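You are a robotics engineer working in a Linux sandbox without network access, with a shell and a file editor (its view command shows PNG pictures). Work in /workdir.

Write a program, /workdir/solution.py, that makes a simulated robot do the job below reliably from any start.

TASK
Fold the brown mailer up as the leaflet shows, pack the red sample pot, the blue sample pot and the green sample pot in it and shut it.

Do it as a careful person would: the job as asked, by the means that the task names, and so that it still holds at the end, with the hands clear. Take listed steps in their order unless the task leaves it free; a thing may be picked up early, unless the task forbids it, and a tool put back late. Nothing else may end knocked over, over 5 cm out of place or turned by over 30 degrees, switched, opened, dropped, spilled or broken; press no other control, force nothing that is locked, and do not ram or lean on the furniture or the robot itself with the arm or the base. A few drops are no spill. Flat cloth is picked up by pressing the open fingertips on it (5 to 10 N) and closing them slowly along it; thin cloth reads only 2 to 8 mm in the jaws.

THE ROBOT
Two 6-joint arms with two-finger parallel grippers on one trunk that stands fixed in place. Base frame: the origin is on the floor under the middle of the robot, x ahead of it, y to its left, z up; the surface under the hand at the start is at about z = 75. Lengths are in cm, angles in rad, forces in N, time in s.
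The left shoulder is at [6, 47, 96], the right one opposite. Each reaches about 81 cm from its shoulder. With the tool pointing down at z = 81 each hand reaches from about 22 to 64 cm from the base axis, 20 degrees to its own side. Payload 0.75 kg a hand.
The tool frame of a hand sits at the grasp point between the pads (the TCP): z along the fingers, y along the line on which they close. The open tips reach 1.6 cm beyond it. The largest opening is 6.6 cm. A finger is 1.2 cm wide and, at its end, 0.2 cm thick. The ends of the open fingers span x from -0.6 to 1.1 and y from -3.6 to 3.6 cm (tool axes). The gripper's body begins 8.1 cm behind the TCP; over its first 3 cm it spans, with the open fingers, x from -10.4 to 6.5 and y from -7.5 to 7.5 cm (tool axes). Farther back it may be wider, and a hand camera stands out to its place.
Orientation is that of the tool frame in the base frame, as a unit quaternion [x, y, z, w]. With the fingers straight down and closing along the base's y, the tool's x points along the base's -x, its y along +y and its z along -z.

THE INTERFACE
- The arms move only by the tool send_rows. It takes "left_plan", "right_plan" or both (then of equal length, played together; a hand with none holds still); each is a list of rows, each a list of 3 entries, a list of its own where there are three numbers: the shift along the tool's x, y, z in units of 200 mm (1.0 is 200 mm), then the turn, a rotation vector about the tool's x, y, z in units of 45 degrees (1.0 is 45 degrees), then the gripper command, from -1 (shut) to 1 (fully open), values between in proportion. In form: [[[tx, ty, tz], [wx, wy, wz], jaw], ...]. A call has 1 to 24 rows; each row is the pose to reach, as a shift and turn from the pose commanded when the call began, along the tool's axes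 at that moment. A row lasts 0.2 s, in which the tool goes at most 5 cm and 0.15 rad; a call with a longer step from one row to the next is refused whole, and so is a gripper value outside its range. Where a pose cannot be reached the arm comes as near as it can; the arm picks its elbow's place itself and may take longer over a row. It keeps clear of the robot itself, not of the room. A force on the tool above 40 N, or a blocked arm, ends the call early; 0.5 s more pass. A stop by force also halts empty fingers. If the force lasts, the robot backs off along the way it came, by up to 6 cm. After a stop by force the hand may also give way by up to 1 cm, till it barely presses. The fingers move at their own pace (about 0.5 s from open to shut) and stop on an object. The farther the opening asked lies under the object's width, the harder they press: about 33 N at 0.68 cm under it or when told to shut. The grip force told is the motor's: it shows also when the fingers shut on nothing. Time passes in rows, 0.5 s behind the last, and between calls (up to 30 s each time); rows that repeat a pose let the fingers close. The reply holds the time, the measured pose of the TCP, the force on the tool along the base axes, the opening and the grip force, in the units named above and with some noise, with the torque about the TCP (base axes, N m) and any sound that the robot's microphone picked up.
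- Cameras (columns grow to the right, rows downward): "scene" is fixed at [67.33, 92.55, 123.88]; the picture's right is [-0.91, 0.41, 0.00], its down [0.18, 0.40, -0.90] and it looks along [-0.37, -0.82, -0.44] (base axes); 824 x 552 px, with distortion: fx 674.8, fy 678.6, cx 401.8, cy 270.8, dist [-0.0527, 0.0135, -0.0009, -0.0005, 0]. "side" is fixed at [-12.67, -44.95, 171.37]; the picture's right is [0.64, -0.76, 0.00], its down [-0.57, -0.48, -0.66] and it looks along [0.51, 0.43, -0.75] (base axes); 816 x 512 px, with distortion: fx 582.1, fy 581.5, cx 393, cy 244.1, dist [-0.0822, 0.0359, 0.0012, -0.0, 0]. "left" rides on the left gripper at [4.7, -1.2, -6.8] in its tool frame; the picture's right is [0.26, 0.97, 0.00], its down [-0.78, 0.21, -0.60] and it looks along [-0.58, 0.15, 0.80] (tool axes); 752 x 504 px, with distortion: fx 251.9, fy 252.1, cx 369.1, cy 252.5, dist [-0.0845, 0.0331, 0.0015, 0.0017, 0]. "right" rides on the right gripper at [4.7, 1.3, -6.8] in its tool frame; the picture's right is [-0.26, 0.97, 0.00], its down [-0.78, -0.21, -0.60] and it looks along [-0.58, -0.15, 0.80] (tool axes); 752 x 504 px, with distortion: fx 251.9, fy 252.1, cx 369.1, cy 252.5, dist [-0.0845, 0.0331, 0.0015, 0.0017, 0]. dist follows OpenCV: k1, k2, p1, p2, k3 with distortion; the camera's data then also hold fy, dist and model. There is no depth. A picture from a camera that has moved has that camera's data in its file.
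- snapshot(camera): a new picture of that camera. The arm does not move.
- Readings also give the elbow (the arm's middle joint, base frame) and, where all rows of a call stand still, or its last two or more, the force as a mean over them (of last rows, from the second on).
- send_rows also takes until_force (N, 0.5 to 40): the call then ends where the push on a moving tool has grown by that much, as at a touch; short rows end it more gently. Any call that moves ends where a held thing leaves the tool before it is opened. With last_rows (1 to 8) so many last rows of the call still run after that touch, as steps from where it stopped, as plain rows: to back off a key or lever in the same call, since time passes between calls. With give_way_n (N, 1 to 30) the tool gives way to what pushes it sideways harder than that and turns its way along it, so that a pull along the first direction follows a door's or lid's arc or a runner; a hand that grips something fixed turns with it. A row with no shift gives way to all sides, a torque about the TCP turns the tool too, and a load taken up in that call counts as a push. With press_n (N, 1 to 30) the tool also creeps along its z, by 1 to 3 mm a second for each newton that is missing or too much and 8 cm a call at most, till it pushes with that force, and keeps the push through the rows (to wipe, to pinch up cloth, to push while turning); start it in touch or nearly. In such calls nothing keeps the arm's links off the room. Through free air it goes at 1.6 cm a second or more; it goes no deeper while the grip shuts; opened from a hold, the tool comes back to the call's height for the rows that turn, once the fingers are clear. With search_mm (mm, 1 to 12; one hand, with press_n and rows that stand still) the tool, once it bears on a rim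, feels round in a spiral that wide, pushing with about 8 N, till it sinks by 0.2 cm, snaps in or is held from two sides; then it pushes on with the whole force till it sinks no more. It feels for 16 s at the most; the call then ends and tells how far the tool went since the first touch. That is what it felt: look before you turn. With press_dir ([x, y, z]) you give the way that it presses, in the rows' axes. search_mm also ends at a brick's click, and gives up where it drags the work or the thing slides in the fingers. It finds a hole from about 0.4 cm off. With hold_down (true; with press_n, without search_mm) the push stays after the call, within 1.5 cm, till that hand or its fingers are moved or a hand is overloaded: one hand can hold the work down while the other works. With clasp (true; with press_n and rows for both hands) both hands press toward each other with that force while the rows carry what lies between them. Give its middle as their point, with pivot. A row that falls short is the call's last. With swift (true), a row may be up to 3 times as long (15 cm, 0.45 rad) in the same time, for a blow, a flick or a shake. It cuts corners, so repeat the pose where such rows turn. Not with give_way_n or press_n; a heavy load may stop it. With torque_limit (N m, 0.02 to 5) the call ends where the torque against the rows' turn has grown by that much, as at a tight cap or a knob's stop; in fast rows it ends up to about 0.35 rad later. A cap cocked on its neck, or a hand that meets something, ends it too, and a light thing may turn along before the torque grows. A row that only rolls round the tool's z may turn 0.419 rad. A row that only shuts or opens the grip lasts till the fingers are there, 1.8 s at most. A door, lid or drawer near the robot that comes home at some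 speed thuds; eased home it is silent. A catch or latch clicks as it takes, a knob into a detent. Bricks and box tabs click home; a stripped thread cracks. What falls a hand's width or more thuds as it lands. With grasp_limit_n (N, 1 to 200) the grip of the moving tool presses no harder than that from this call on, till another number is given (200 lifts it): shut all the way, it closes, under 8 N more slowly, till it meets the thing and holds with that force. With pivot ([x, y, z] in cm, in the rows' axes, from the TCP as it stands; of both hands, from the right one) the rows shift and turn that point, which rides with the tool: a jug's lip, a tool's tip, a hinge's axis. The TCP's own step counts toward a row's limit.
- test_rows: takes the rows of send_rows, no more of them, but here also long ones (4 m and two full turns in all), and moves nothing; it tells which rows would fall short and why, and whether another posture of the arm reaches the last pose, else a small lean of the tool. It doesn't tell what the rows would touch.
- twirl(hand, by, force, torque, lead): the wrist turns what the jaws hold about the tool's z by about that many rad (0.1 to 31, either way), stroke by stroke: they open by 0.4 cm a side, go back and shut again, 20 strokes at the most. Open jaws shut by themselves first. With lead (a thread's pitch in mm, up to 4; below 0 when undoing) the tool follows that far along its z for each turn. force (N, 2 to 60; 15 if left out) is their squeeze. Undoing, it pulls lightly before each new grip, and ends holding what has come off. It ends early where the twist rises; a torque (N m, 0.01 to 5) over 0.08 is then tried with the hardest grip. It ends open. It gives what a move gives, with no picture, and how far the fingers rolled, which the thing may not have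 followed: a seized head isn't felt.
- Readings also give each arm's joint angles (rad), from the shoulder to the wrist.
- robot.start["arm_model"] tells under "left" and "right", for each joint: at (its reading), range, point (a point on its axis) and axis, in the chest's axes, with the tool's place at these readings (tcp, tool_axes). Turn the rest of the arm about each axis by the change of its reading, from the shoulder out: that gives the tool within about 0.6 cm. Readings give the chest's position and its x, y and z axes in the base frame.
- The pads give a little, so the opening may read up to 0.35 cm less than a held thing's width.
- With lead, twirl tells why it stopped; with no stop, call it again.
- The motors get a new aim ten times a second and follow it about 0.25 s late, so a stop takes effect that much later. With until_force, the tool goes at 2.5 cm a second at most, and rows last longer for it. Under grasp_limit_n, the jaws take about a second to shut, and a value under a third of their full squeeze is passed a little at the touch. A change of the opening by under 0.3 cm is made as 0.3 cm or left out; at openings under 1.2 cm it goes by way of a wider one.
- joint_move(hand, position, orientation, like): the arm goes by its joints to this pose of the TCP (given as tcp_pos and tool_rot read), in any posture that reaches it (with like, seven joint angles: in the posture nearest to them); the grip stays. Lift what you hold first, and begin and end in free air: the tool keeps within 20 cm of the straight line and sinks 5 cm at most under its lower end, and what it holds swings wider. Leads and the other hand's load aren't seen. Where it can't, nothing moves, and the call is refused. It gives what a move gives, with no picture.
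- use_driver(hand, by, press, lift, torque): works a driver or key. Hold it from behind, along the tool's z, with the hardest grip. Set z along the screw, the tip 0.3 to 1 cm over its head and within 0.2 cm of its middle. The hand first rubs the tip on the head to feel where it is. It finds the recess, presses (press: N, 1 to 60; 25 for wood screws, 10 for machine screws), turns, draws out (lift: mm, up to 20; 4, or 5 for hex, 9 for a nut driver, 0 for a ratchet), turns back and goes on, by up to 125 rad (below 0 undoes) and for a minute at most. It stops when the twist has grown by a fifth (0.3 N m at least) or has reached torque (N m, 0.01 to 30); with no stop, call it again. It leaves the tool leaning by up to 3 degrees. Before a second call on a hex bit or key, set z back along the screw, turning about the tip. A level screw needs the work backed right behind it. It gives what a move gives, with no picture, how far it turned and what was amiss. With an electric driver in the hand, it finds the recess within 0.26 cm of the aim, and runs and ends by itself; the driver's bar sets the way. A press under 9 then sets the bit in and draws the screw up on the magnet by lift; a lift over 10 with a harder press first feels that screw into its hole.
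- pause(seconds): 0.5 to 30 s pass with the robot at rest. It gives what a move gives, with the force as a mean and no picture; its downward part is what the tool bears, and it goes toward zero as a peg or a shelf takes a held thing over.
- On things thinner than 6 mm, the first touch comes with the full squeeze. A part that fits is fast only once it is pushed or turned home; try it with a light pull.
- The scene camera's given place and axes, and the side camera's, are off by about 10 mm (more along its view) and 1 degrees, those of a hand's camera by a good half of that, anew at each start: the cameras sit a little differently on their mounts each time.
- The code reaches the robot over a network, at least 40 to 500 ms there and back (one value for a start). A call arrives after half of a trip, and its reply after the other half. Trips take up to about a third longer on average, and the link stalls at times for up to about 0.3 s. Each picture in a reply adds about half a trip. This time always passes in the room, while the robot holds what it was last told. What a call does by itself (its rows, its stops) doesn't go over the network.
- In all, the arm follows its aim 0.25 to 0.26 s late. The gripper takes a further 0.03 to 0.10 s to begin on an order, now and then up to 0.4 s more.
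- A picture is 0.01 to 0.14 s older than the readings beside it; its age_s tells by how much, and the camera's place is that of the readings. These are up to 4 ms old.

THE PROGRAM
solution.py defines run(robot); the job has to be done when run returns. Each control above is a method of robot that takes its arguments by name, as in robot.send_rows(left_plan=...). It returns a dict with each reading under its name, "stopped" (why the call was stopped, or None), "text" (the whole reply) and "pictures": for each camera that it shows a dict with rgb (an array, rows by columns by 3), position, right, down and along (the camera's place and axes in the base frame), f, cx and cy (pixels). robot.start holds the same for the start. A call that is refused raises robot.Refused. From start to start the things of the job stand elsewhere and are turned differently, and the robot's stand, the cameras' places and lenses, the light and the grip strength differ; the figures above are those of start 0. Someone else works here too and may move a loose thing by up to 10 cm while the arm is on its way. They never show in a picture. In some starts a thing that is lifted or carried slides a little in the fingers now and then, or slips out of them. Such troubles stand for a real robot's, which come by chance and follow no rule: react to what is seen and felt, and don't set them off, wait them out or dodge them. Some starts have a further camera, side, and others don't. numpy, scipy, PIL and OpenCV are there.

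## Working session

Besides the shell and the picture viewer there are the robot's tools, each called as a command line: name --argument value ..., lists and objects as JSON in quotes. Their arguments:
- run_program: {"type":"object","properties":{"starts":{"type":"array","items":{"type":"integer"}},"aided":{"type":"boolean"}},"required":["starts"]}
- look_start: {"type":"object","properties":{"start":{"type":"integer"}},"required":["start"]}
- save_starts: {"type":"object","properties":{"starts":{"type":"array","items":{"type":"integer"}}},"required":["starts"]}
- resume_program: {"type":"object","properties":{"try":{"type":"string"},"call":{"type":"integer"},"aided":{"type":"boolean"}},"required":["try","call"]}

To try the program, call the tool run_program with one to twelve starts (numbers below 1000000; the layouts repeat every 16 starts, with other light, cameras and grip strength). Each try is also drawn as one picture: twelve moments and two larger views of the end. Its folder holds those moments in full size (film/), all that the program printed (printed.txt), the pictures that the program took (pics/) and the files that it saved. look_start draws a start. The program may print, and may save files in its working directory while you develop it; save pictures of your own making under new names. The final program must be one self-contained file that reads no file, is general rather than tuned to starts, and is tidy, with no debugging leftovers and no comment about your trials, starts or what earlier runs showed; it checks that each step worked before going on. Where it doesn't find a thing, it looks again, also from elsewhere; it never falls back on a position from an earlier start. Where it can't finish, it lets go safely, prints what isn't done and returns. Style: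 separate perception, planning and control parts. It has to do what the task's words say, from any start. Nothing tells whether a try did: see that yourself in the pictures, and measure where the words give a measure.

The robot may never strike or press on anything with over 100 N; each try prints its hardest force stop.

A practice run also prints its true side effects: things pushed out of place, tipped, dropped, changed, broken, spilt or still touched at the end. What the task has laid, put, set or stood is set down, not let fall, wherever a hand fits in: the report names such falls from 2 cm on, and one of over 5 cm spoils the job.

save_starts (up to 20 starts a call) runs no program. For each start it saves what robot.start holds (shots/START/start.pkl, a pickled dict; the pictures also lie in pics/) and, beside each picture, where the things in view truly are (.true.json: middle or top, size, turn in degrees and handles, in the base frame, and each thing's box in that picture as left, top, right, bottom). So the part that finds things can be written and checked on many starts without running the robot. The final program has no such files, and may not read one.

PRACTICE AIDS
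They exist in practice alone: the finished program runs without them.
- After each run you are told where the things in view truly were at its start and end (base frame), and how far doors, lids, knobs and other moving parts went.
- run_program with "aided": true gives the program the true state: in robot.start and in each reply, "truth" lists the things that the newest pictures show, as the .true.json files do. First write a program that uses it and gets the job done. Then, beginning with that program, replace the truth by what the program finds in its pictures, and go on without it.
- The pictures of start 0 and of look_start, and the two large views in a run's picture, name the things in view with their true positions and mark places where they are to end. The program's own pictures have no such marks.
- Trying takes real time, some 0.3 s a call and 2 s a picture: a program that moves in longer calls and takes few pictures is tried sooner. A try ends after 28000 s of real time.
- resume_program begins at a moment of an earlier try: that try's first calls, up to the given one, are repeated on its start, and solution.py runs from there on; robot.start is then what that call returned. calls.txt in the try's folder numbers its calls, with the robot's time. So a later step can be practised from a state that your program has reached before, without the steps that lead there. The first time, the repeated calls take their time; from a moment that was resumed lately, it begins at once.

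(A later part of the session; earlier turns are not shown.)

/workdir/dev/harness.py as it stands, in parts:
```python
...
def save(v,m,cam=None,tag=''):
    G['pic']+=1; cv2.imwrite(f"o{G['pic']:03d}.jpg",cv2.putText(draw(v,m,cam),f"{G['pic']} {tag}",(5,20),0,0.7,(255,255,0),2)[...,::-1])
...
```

```bash
cd /workdir; cat src/f_job.py
```

```text
# ======================================================================================
# The job
# ======================================================================================

class Job:
    PARKING = {"left": (27, 46, 99), "right": (27, -20, 101)}

    def __init__(self, robot):
        self.link = Link(robot)
        self.hands = self.link.hands
        self.left, self.right = self.hands.values()
        self.room, self.holder, self.held_at, self.shapes = Room(self.hands), None, None, [{}]

    @property
    def mailer(self):
        return self.room.mailer

    def hand_on(self, side):
        return self.hands[SIDE_NAMES[side]]

    def steps(self):
        steps = [("find the mailer", self.calibrate), ("find the pots", self.find_pots)]
        steps += [(f"raise the {wall} wall", partial(self.raise_wall, end)) for end, wall in END_NAMES.items()]
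        for side in (-1, 1):
            steps += [(f"fold the {ear_name(end, side)} in", partial(self.fold_ear, end, side)) for end in END_NAMES]
            steps += [(f"fold and lock the {SIDE_NAMES[side]} wall", partial(self.lock_side, side))]
        steps += [(f"pack the {colour} pot", partial(self.pack, colour)) for colour in COLOURS]
        return steps + [("fold the tuck flap and the wings", self.fold_flaps), ("shut the lid", self.shut)]

    def attempt(self, step, tries=4):
        """Does a step, and after a trouble clears the hands, looks anew and tries again."""
        for count in range(tries):
            try:
                if count and self.room.board is not None:
                    self.look(self.left)
                    self.find_pots()
                step()
                return True
            except (Trouble, ValueError) as trouble:
                self.link.report(f"Trouble: {trouble}.")
                self.clear_hands()
        return False

    # ---- getting about

    def travel(self, hand, q, width=OPEN):
        if abs(hand.way.width - width) > 0.05:
            hand.change(width=width, rest=2)
        for posture in self.room.route(hand, q, width):
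            for leg in straight_legs(hand.arm, hand.q, posture):
                hand.jump(leg)

    def begin(self, hand, *paths):
        """Brings the hand to the start of the first of these paths for which there is room; gives that path."""
        others, best = hand.other().balls(), (None, -0.2, None)
        for ways in paths:
            q, margin = self.room.best_posture(hand, ways, others)
            if margin > best[1]:
                best = (q, margin + 0.3, ways)
            if margin > 0.6:
                break
        q, _, ways = best
        if q is None:
            raise Trouble(f"the {hand.name} arm has no room for its path")
        self.travel(hand, q, ways[0].width)
        hand.trim()
        return ways

    def reach(self, hand, *paths):
        """Brings the hand exactly to the second way of one of these paths; gives the rest of that path."""
        ways = self.begin(hand, *paths)
        hand.follow(ways[1:2], step=1.0)
        hand.settle()
        return ways[2:]

    def park(self, hand):
        q = hand.posture(pose(leaning(0, 0), self.PARKING[hand.name]), np.array([0, 0, 2, 0, 1, 0]))
        if np.abs(q - hand.q).max() > 0.05:
            self.travel(hand, q)

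    def let_go(self, hand, distance=6.0):
        """Eases off, opens the fingers and draws them straight back."""
        hand.follow([Way(hand.tip(), hand.way.width)])
        hand.change(width=max(min(hand.width() + 3.3, OPEN), hand.way.width), rest=3)
        if hand is self.holder:
            self.holder = None
        hand.draw_back(distance)

    def clear_hands(self):
        """Sets the mailer down, lets go of it and takes both hands away, as far as that can be done."""
        if self.mailer is None:
            return
        for hand in sorted(self.hands.values(), key=lambda hand: hand is self.holder):
            if hand is self.holder:
                with suppress(Trouble):
                    self.carry(self.room.resting_place(self.mailer.place))
            if self.room.free_gap(hand, hand.width())(hand.joints()) < 1.5:
                try:
                    self.let_go(hand)
                except Trouble:
                    with suppress(Trouble):
                        hand.shift(6 * UP)
        self.holder, self.room.mailer = None, self.mailer.placed(set_down(self.mailer.place))
        for hand in self.hands.values():
            with suppress(Trouble):
                self.park(hand)

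    # ---- finding things

    def view(self, hand):
        view = self.link.view(hand.name)
        view.camera = hand.tip() @ hand.mount
        return view.hide(self.room.blinds(hand, hand.balls()))

    def view_from(self, hand, points, azimuths, leans, distances, attempt=0):
        """A picture of the points from the nearest fit viewpoint, or from a later one on a new attempt."""
        options = self.room.viewpoints(hand, points, azimuths, leans, distances, 32)
        if not options:
            raise Trouble(f"the {hand.name} hand finds no viewpoint")
        options.sort(key=lambda option: np.abs(option[1] - hand.q).sum() - 15 * option[0])
        self.travel(hand, options[min(8 * attempt, len(options) - 1)][1])
        self.link.wait(0.5)
        return self.view(hand)

    def find_blank(self):
        """Finds the flat blank roughly, in any camera."""
        for camera in ("scene", *HANDS, "scene"):
            view = self.link.view(camera).hide(np.vstack([hand.balls()[FINGER_BALLS:] for hand in self.hands.values()
                                                          if hand.name != camera]))
            guess = search_mailer(view, Mailer(on_table(38, 15, 0)), span=28, turn=180, step=2.0)
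            fit = fit_mailer([view], guess, camera_slack=sigmas_of(1, 2))
            if fit.match > 0.85 and fit.edges > 80:
                self.room.mailer = fit.mailer
                return
        raise Trouble("the mailer is not in sight")

    def calibrate(self):
        """Finds the cameras' mounts and the joints' offsets, with the flat blank as a target."""
        self.find_blank()
        for hand in self.hands.values():
            mount = find_mount(self.view(hand), hand.mount, hand.width())
            self.park(hand)
            mount = find_mount(self.view(hand), hand.mount, hand.width()) if mount is None else mount
            if mount is None:
                raise Trouble(f"the {hand.name} camera does not show its fingers")
            hand.mount = mount
        shots = [shot for hand in (self.right, self.left) for shot in self.shoot_blank(hand)]
        offsets, place, misfits = fit_offsets({n: h.arm for n, h in self.hands.items()}, shots, self.mailer.place)
        if misfits.max() > 2.5:
            raise Trouble("the pictures of the blank do not agree")
        for name, hand in self.hands.items():
            hand.calibrate(offsets[name])
        self.room.mailer = Mailer(place)
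        corner = at_height(66 * np.transpose(cos_sin(np.arange(30, 61, 3))), TAPS_HEIGHT)
        self.room.cooler = find_cooler(self.view_from(self.left, corner, (-15, 35), (50, 70), (28, 34)))

    def shoot_blank(self, hand):
        target, shots = self.mailer.point(4, 0, 0), []
        azimuths = (-150, 50) if hand is self.left else (0, 130)
        options = self.room.viewpoints(hand, self.mailer.points()[::20], azimuths, (0, 50), (26, 34), 80)
        for q in telling_postures(hand, [q for _, q in options], target, 9):
            self.travel(hand, q)
            self.link.wait(0.5)
            camera = locate_camera(self.view(hand), self.mailer)
            if camera is not None:
                shots.append((hand.name, hand.readings(), camera @ inverse(hand.mount)))
            if len(shots) == 5:
                self.park(hand)
                return shots
        raise Trouble(f"the {hand.name} camera does not see the blank well")

    def spot_pot(self, view, colour, near, half):
        """Notes where a pot stands, if the picture shows it."""
        found = find_pot(view, colour, near, near[2], half)
        found = None if found is None else find_pot(view, colour, found, self.room.pot_top(found)[2], 4)
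        if found is not None:
            self.room.pots[colour] = found
        return found is not None

    def find_pots(self):
        """Finds the pots that are not yet packed and the board that they stand on."""
        wanted = [colour for colour in COLOURS if not self.room.packed(colour)]
        if not wanted:
            return
        known = [self.room.pots[colour] for colour in wanted if colour in self.room.pots]
        target = np.mean(known, 0) if known else np.array([37.0, -12.0, TABLE + BOARD + POT_HEIGHT])
        around, missing = at_height(14 * np.transpose(cos_sin(np.arange(0, 360, 15))), 0), set(wanted)
        for attempt in range(5):
            view = self.view_from(self.right, target + around, (-30, 110), (0, 15), (26, 34), attempt)
            seen = [colour for colour in wanted if self.spot_pot(view, colour, target, 28)]
            missing -= set(seen)
            if seen:
                target = np.mean([self.room.pots[colour] for colour in seen], 0)
                board = find_board(view, [self.room.pots[colour] for colour in seen])
                self.room.board = self.room.board if board is None else board
            if not missing and self.room.board is not None:
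                for colour in seen:
                    self.spot_pot(view, colour, self.room.pots[colour], 4)
                return self.park(self.right)
        raise Trouble("the pots are not all in sight")

    def expect(self, *shapes):
        """Notes the shapes that the next look may find, the likeliest first."""
        self.shapes = list(shapes)

    def look(self, hand, azimuths=(-150, -30), leans=(10, 40)):
        """Measures where the mailer stands and how far the creases in question are folded."""
        self.room.mailer, turn = self.mailer.folded(self.shapes[0]), heading_of(self.mailer.place)
        hinges = {name: 4 for name, angle in self.mailer.angles.items() if 15 < angle < 80 or name in END_NAMES.values()}
        hinges |= {name: 15 for shape in self.shapes for name in shape}
        telling = [self.mailer.points([name])[::5] for name in self.shapes[0]]
        points = np.vstack([self.mailer.points()[::20], *telling])
        for attempt in range(4):
            view = self.view_from(hand, points, np.add(azimuths, turn), leans, (27, 34), attempt)
            fit = recognise(view, [self.mailer.folded(shape) for shape in self.shapes], hinges,
                            HELD if self.holder else STANDING)
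            if fit.match > 0.95 and fit.edges > 50:
                self.room.mailer, self.shapes = fit.mailer, [{}]
                return
        raise Trouble("the mailer does not look as it should")

    def look_from(self, side):
        self.look(self.hand_on(side), (-70 * side, -20 * side), (25, 55))

    # ---- the front and back walls

    def drag(self, goal):
        """Slides the flat blank toward a place under the left hand's open fingertips."""
        hand, places = self.left, self.room.drag_leg(goal)
        path = self.room.drag_path(hand, places)
        self.begin(hand, [Way(shifted(path[0], 4 * UP)), *map(Way, path)])
        hand.shift(-3 * UP)
        hand.touch_down(1.0, 2)
        sunk = UP * (hand.way.pose[2, 3] - path[0][2, 3])
        self.room.mailer = self.mailer.placed(places[-1])
        hand.rub([hand.way] * 4 + dragging([shifted(T, sunk) for T in path]), 6)
        hand.rub(subdivide(hand.way, [Way(shifted(hand.way.pose, hand.error() * [1, 1, 0]))], 0.5, 1), 6)
        hand.let_up()

    def tow(self, goal):
        """Slides the mailer to a place by its upright lid."""
        hand, places = self.left, self.room.slide_route(goal)
        holds = [lid_hold(1, lean) for lean in (75, 65, 85, 45)]
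        ways = self.reach(hand, *([*placed(self.upright_lid(), hold), *(Way(place @ hold[-1].pose, 0.0) for place in places),
                                   *placed(goal, hold[:1])] for hold in holds))
        if hand.grip() < 0.1:
            raise Trouble("the fingers missed the lid")
        self.room.mailer = self.mailer.placed(goal).folded({"back": 88})
        hand.follow([Way(shifted(way.pose, 0.3 * UP), 0.0) for way in ways[:-1]], step=0.8, turn=0.04)
        hand.settle(0.2)
        hand.shift(-0.3 * UP)
        self.let_go(hand, 8.5)

    def slide(self, liked, work):
        """Slides the mailer till it lies where the work has room; gives the hold for that work."""
        for count in range(12):
            goal, hold = self.room.choose_place(liked, self.mailer.angles, work, staying=0.3 + 0.12 * count)
            if max(apart(goal, self.mailer.place)) < 0.05:
                return hold
            (self.tow if self.mailer.angles["back"] > 60 else self.drag)(goal)
            self.look(self.left)
        raise Trouble("the mailer does not slide to its place")

    def pin(self, hold):
        ways = self.begin(self.right, placed(self.mailer.place, hold))
        self.right.follow([Way(shifted(ways[-1].pose, UP))])
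        self.right.touch_down(1.0, 20)

    def lift_ear(self, end):
        """Lifts a flat left ear by its edge and holds it till it stays half up."""
        hand, outward, ear = self.left, self.mailer.direction(0, 1, 0), ear_name(end, 1)
        arc = placed(self.mailer.place, [ear_lift(end, angle) for angle in range(0, 96, 5)])
        start = shifted(arc[0].pose, 0.8 * outward)
        self.begin(hand, [Way(shifted(start, 4 * UP)), *arc])
        self.expect({ear: 50}, {ear: 25}, {ear: 0})
        hand.follow([Way(shifted(start, UP))])
        hand.touch_down(1.0, 0.5)
        hand.shift(-0.9 * outward, step=0.1, push=arc[0].push - 0.3 * UP)
        met = hand.tip()[:3, 3] - arc[0].pose[:3, 3]
        arc = [way._replace(pose=shifted(way.pose, met)) for way in arc]
        hand.follow(arc, step=0.4)
        self.link.wait(6)
        hand.follow(eased(arc[15:9:-1]))
        hand.shift(2 * outward)
        hand.shift(6 * UP)
        self.look(hand)

    def swing_wall(self, end):
        hand, wall, ear, twin = self.left, END_NAMES[end], ear_name(end, 1), ear_name(end, -1)
        angles, swing = self.mailer.angles, wall_swing(end, self.mailer.angles[wall])
        paths = [[*(ear_grasp(end, angles[wall], angles[ear] + off, out, 3) for out in (5, 0)), *swing, *wall_return(end)]
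                 for off in (0, -6, 6, -11, 11)]
        ways = self.reach(hand, *(placed(self.mailer.place, path) for path in (*paths, *map(rolled_over, paths))))
        self.expect({wall: 86, ear: 6, twin: -15}, *({wall: a, ear: e, twin: 0} for a in (0, 30, 60) for e in (10, 45)))
        if hand.grip() < 0.12:
            raise Trouble(f"the fingers missed the {ear}")
        hand.follow(ways[:len(swing)], step=1.0, turn=0.08)
        self.link.wait(25)
        hand.follow(ways[len(swing):-2], step=1.0)
< truncated lines 300-406 >
...ds it")

    # ---- the side walls

    def tip_up(self, side):
        """Raises this side of the mailer off the table, so that the hand there gets at its ears and under its strip."""
        if self.holder is self.hand_on(-side) and self.mailer.direction(0, side, 0)[2] > 0.12:
            return
        shape, (tilt, bent) = self.mailer.angles, tipping(side, self.mailer.angles)
        paths = [ear_fold(end, side, shape[wall]) for end, wall in END_NAMES.items()]
        work = Work(self.hand_on(-side), balanced_holds(-side), self.hand_on(side), [*paths, strip_raise(side)])
        place, hold = self.room.choose_place((37, 17, 0), shape | bent, work, tilt)
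        self.hold_at(side, hold, place, bent)

    def pinch_flap(self, hand, ways, width):
        """Pushes a flap over and pinches it toward its panel."""
        hand.insist([*ways, *[Way(ways[-1].pose, width)] * 2], hand.other(), 4)

    @staticmethod
    def leave_flap(hand, ways):
        """Opens the fingers and follows the flap back till it stands free."""
        widest = int(np.argmax([way.width for way in ways]))
        hand.follow(eased(ways[-1:]), rest=2)
        hand.follow(eased(ways[-2:widest - 1:-1]), step=0.5)
        hand.draw_back(5)

    def push_ear(self, end, side):
        """The back wall is kept leaning out a little, so that its ear does not rub on the base."""
        hand, wall, ear = self.hand_on(side), END_NAMES[end], ear_name(end, side)
        angle = min(self.mailer.angles[wall], 84 if end > 0 else 90)
        ways = self.reach(hand, *(placed(self.mailer.place, ear_fold(end, side, angle, lean)) for lean in (64, 60, 56)))
        self.room.mailer = self.mailer.folded({wall: 88})
        self.expect({ear: 92}, {ear: 60}, {ear: 25})
        self.pinch_flap(hand, ways, 1.2)
        self.link.wait(8)
        self.leave_flap(hand, ways)
        self.check_hold(side)

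    def fold_ear(self, end, side):
        ear = ear_name(end, side)
        for _ in range(3):
            if self.mailer.angles[ear] < 80:
                self.tip_up(side)
                self.push_ear(end, side)
        if self.mailer.angles[ear] < 70:
            raise Trouble(f"the {ear} does not stay folded")

    def raise_strip(self, side):
        hand = self.hand_on(side)
        self.tip_up(side)
        ways = self.reach(hand, *(placed(self.mailer.place, strip_raise(side, lean)) for lean in (70, 66, 74)))
        self.expect(*(strip_shape(side, *angles) for angles in ((53, 80), (25, 35), (0, 0))))
        hand.follow(ways, step=1.0)
        self.link.wait(10)
        hand.follow(eased(ways[-2:2:-1]), step=1.0)
        hand.shift(self.mailer.direction(0, 4 * side, 1))
        self.look_from(side)

    def lower_side(self, side):
        """Sets this side down on the table; the right wall leans toward its hand, which is at the end of its reach."""
        shape, paths = self.mailer.angles | lying_flat(self.mailer.angles), [strip_grasp(side)]
        if not self.mailer.stands(side):
            paths.append(strip_roll(side, *self.mailer.strip(side), tilt=20))
        work = Work(self.hand_on(-side), aside_holds(-side), self.hand_on(side), paths)
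        tilt = turn_about(np.array([0, -STRIP_HINGE, 0]), [1, 0, 0], 9 if side < 0 else 0)
        place, hold = self.room.choose_place((35, 16, 10) if side < 0 else (38, 16, 0), shape, work, tilt)
        self.hold_at(side, hold, place, {})

    def right_back_wall(self):
        """A back wall that leans outward lifts its ear into the way of the side wall."""
        paths = [placed(self.mailer.place, wall_righting(self.mailer.angles["back"], lean)) for lean in (75, 60, 45)]
        if any(self.room.best_posture(self.right, path, self.left.balls())[1] > 0 for path in paths):
            self.right.follow(self.reach(self.right, *paths), step=0.6)
            self.room.mailer = self.mailer.folded({"back": 88})

    def latched(self):
        """Whether both tabs of the wall in hand have been heard to click home."""
        return self.link.clicks >= 2

    def roll_strip(self, side):
        """Rolls the raised strip over, and waits for its creases to yield before the tabs meet the base."""
        hand, strip = self.hand_on(side), self.mailer.strip(side)
        ways = self.reach(hand, *(placed(self.mailer.place, strip_roll(side, *strip, tilt)) for tilt in (27, 20, 35)))
        self.expect(*(strip_shape(side, *angles) for angles in ((90, 270), (52, 158), (53, 84))))
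        hand.insist(ways[:-2], self.holder, 4)
        self.link.wait(8)
        hand.insist(ways[-2:], self.holder, 4)

    def grasp_strip(self, side):
        hand = self.hand_on(side)
        hand.follow(self.reach(hand, placed(self.mailer.place, strip_grasp(side))), step=0.8)
        self.expect(*(strip_shape(side, *angles) for angles in ((90, 270), (52, 158))))

    def seat_tabs(self, hand):
        """Pinches the inner wall against the outer one, then draws it down till its tabs click into their slots.

        Where the wall jams on the base, the fingers take it anew lower down."""
        def height():
            return apply(inverse(self.mailer.place), hand.tip()[:3, 3])[2]
        hand.follow([Way(hand.tip(), 0.0, 2 * UP)], rest=5)
        for _ in range(3):
            if hand.width() > PINCHED:
                hand.follow([Way(hand.tip(), hand.width() + 1.3)], rest=2)
                hand.shift(-np.clip(height() - 1.5, 0, 0.8) * UP, step=0.3, push=-4 * UP)
                hand.change(width=0.0, rest=2)
                hand.follow([Way(hand.tip(), 0.0, 2 * UP)], rest=4)
        try:
            hand.squeeze(10)
            for force in (8, 12, 16, 16):
                if not self.latched() and height() > 0.8 and hand.width() < PINCHED + 0.05:
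                    hand.follow([Way(hand.tip(), 0.0, -force * UP)], rest=6)
            hand.follow([Way(hand.tip(), 0.0, -3 * UP)])
        finally:
            hand.squeeze(200, 3.0)
        self.let_go(hand)

    def lock_side(self, side):
        """Folds the outer wall up and rolls the inner wall over the ears into its slots."""
        for _ in range(4):
            if self.latched():
                break
            if self.mailer.strip(side)[0] < 35:
                self.raise_strip(side)
                continue
            self.lower_side(side)
            if self.mailer.stands(side):
                self.grasp_strip(side)
            else:
                if side < 0 and self.mailer.angles["back"] < 84:
                    self.right_back_wall()
                self.roll_strip(side)
            self.seat_tabs(self.hand_on(side))
            self.look_from(side)
        if not self.latched():
            raise Trouble(f"the tabs of the {SIDE_NAMES[side]} wall do not click home")
        self.room.mailer, self.link.clicks = self.mailer.folded(strip_shape(side, 90, 270)), 0

    # ---- the pots

    def tray_work(self, packing):
        """Where the tray is liked to stand, and the work to be done there.

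        One place serves for packing and shutting, unless the room is cramped."""
        pots, lean = [setting_down(pot_release(colour)) for colour in COLOURS], 56 if self.room.cramped() else 72
        if packing and self.room.cramped():
            return (36, 19, 0), Work(self.left, pots[:1], self.left, [], pots)
        return ((37, max(17, self.room.board[:, 1].max() + 17), 5),
                Work(self.right, [wing_fold(-1, lean) + lid_hold(-1, lean, 3.1)[-1:]], self.left,
                     [tuck_roll(), wing_fold(1, lean)], [*pots, shutting(tray_shape() | {"tuck": 72})]))

    def make_room(self, packing):
        """Leaves the tray standing free where the hands have room to pack or to shut it."""
        liked, work = self.tray_work(packing)
        place, _ = self.room.without(*COLOURS).choose_place(liked, self.mailer.angles, work,
                                                            staying=0.3 if self.holder else 0.9)
        if self.holder or max(apart(place, self.mailer.place)) > 0.03:
            inside = {colour: apply(inverse(self.mailer.place), self.room.pots.pop(colour))
                      for colour in COLOURS if self.room.packed(colour)}
            if self.holder:
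                self.put_down(place)
            if max(apart(place, self.mailer.place)) > 0.03:
                self.move_to(place)
            self.park(self.right)
            self.look(self.left)
            self.room.pots |= {colour: self.mailer.point(*pot) for colour, pot in inside.items()}

    def take_pot(self, hand, colour, ways):
        """Looks at the pot from just above it and takes it; False if it stands elsewhere by now."""
        planned = self.room.pots[colour]
        self.travel(hand, self.room.without(colour).best_posture(hand, ways)[0], POT_OPENING)
        hand.trim()
        hand.settle()
        if not self.spot_pot(self.view(hand), colour, planned, 14):
            raise Trouble(f"the {colour} pot is not where it was")
        moved = self.room.pots[colour] - planned
        if np.linalg.norm(moved) > 1.2:
            return False
        hand.follow([Way(shifted(way.pose, moved), way.width) for way in ways[:2]], step=1.0)
        hand.settle()
        if not 3.2 < hand.grip() < 4.2:
            raise Trouble(f"the fingers missed the {colour} pot")
        return True

    def put_pot(self, hand, colour, ways, rise):
        """Carries the held pot over and sets it down; where that fails, puts it back."""
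        release, trail = ways[-1].pose, [hand.way.pose, pose(ways[2].pose[:3, :3], hand.way.pose[:3, 3] + rise * UP)]
        del self.room.pots[colour]
        try:
            hand.follow([Way(trail[-1], 0.0)], step=1.0)
            route = self.room.pot_route(hand, release)
            hand.follow([Way(T, 0.0) for T in route], step=1.6, turn=0.08)
            trail += route
            if hand.width() < 3.2:
                raise Trouble(f"the {colour} pot slipped out of the fingers")
            hand.settle()
            if hand is self.left and not self.mailer_stays(hand):
                raise Trouble("the mailer has been moved")
            hand.follow([Way(shifted(release, UP), 0.0)], step=1.0)
            hand.settle()
        except Trouble:
            hand.follow([Way(T, 0.0) for T in trail[::-1]], step=1.2, turn=0.08)
            raise
        else:
            hand.shift(-1.15 * UP, step=0.25)
        finally:
            self.room.pots[colour] = self.room.pot_top(hand.tip()[:3, 3])
            hand.change(width=POT_LOOSE, rest=3)
            hand.shift(7 * UP, step=1.0)

    def mailer_stays(self, hand):
        """Whether the mailer, seen past a held pot, is still where it was."""
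        fit = fit_mailer([self.view(hand).hide(np.array([[*hand.tip()[:3, 3], 3.0]]))], self.mailer)
        return fit.match > 0.85 and apart(fit.mailer.place, self.mailer.place)[0] < 0.8

    def pack(self, colour):
        """The left hand packs the pot; one that it cannot reach is first set nearer by the right hand."""
        self.make_room(packing=True)
        for _ in range(5):
            if self.room.packed(colour):
                return
            hand, ways = self.room.choose_transfer(colour)
            self.park(hand.other())
            if self.take_pot(hand, colour, ways):
                self.put_pot(hand, colour, ways, 8.0 if hand is self.left else 1.8)
                if not self.spot_pot(self.view(hand), colour, self.room.pots[colour], 8):
                    raise Trouble(f"the {colour} pot is not where it was set down")
        raise Trouble(f"the {colour} pot does not get into the mailer")

    # ---- the lid

    def upright_lid(self):
        return self.mailer.carrying("lid", {"back": 90, "lid": 0})

    def roll_tuck(self):
        hand = self.left
        ways = self.reach(hand, *(placed(self.upright_lid(), tuck_roll(lean)) for lean in (84, 76, 92)))
        if hand.grip() < 0.1:
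            raise Trouble("the fingers missed the tuck flap")
        hand.follow(ways[:-4], step=1.0)
        self.link.wait(10)
        hand.follow(ways[-4:-1], step=1.0)
        self.let_go(hand, 4)
        self.room.mailer = self.mailer.folded({"tuck": 72})

    def fold_wing(self, side):
        """Pinches a wing against the lid and presses the mailer down by it; gives the way back."""
        hand = self.hand_on(side)
        ways = self.reach(hand, *(placed(self.upright_lid(), wing_fold(side, lean)) for lean in (72, 64, 80, 56)))
        self.room.mailer = self.mailer.folded({part_name(side, "wing"): 100})
        self.pinch_flap(hand, ways, 0.9)
        if hand.grip() < 0.1:
            raise Trouble(f"the {part_name(side, 'wing')} is not between the fingers")
        hand.change(push=-8 * UP)
        return ways

    def fold_flaps(self):
        """Folds the tuck flap and the wings; one hand always holds the lid for the other."""
        self.make_room(packing=False)
        self.expect({"lid": 0})
        self.look(self.left)
        wings, angles = [part_name(side, "wing") for side in SIDE_NAMES], self.mailer.angles
        self.expect(*({"lid": 0, "tuck": tuck, wings[0]: left, wings[1]: right}
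                      for tuck in (72, 0) for left in (100, 0) for right in (100, 0)))
        if angles[wings[1]] > 30:
            self.fold_wing(-1)
        else:
            self.reach(self.right, *(placed(self.upright_lid(), lid_hold(-1, lean, 3.1)) for lean in (75, 65, 85, 56)))
            if self.right.grip() < 0.1:
                raise Trouble("the fingers missed the lid")
            self.right.change(push=-8 * UP)
        if angles["tuck"] < 55:
            self.roll_tuck()
        left_way = self.fold_wing(1)
        self.let_go(self.right, 10.5)
        right_way = self.fold_wing(-1)
        self.link.wait(10)
        self.leave_flap(self.left, left_way)
        self.leave_flap(self.right, right_way)
        self.park(self.right)
        self.look_from(1)
        if self.mailer.angles["tuck"] < 55 or min(self.mailer.angles[wing] for wing in wings) < 80:
            raise Trouble("the lid's flaps do not stay folded")

    def shut(self):
        hand = self.left
        ways = self.reach(hand, placed(self.mailer.place, shutting(self.mailer.angles)))
        self.expect(*({"back": 90, "lid": lid, "tuck": tuck} for lid, tuck in ((90, 90), (70, 95), (52, 68), (20, 72))))
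        if ways[:-9]:
            hand.follow(ways[:-9], step=0.5, turn=0.06)
        hand.insist(ways[-9:], self.right, 6)
        self.link.wait(25)
        home = hand.error()[2] > -0.5
        hand.let_up()
        self.look(hand, (-110, -50), (60, 72))
        if not home or self.mailer.angles["lid"] < 80:
            raise Trouble("the lid does not stay shut")
        self.park(hand)


def run(robot):
    job = Job(robot)
    steps = job.steps()
    for index, (name, step) in enumerate(steps):
        if not job.attempt(step):
            job.link.report("Not done: " + "; ".join(name for name, _ in steps[index:]) + ".")
            return
        job.link.report(f"Done: {name}.")
```

```bash
cd /workdir; ls runs/078_start128/pics | tail -20; cat runs/078_start128/printed.txt | tail -20; python3 - <<'E'
from PIL import Image
import glob
fs=sorted(glob.glob('/workdir/runs/078_start128/pics/*.png'))
fs=[f for f in fs if int(f.split('/')[-1][:3])>=560][:9]
print(fs)
W,H=752,504
im=Image.new('RGB',(W*3,H*3))
for i,f in enumerate(fs):
    im.paste(Image.open(f).resize((W,H)),((i%3)*W,(i//3)*H))
im.resize((1800,1206)).save('/workdir/tmp/m128.png')
E
```

```text
721_right.json
721_right.png
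727_right.json
727_right.png
731_right.json
731_right.png
736_right.json
736_right.png
741_left.json
741_left.png
744_right.json
744_right.png
747_right.json
747_right.png
753_right.json
753_right.png
757_right.json
757_right.png
762_right.json
762_right.png
[74 s] Done: find the mailer.
[84 s] Done: find the pots.
[281 s] Done: raise the back wall.
[446 s] Done: raise the front wall.
[595 s] Done: fold the right back ear in.
[640 s] Done: fold the right front ear in.
[778 s] Done: fold and lock the right wall.
[868 s] Done: fold the left back ear in.
[915 s] Done: fold the left front ear in.
[1053 s] Done: fold and lock the left wall.
[1186 s] Done: pack the red pot.
[1191 s] Trouble: the blue pot is not where it was.
[1230 s] Trouble: the pots are not all in sight.
[1267 s] Trouble: the pots are not all in sight.
[1304 s] Trouble: the pots are not all in sight.
[1308 s] Not done: pack the blue pot; pack the green pot; fold the tuck flap and the wings; shut the lid.
['/workdir/runs/078_start128/pics/596_left.png', '/workdir/runs/078_start128/pics/623_left.png', '/workdir/runs/078_start128/pics/629_right.png', '/workdir/runs/078_start128/pics/648_right.png', '/workdir/runs/078_start128/pics/658_left.png', '/workdir/runs/078_start128/pics/670_left.png', '/workdir/runs/078_start128/pics/678_left.png', '/workdir/runs/078_start128/pics/682_left.png', '/workdir/runs/078_start128/pics/688_left.png']
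```

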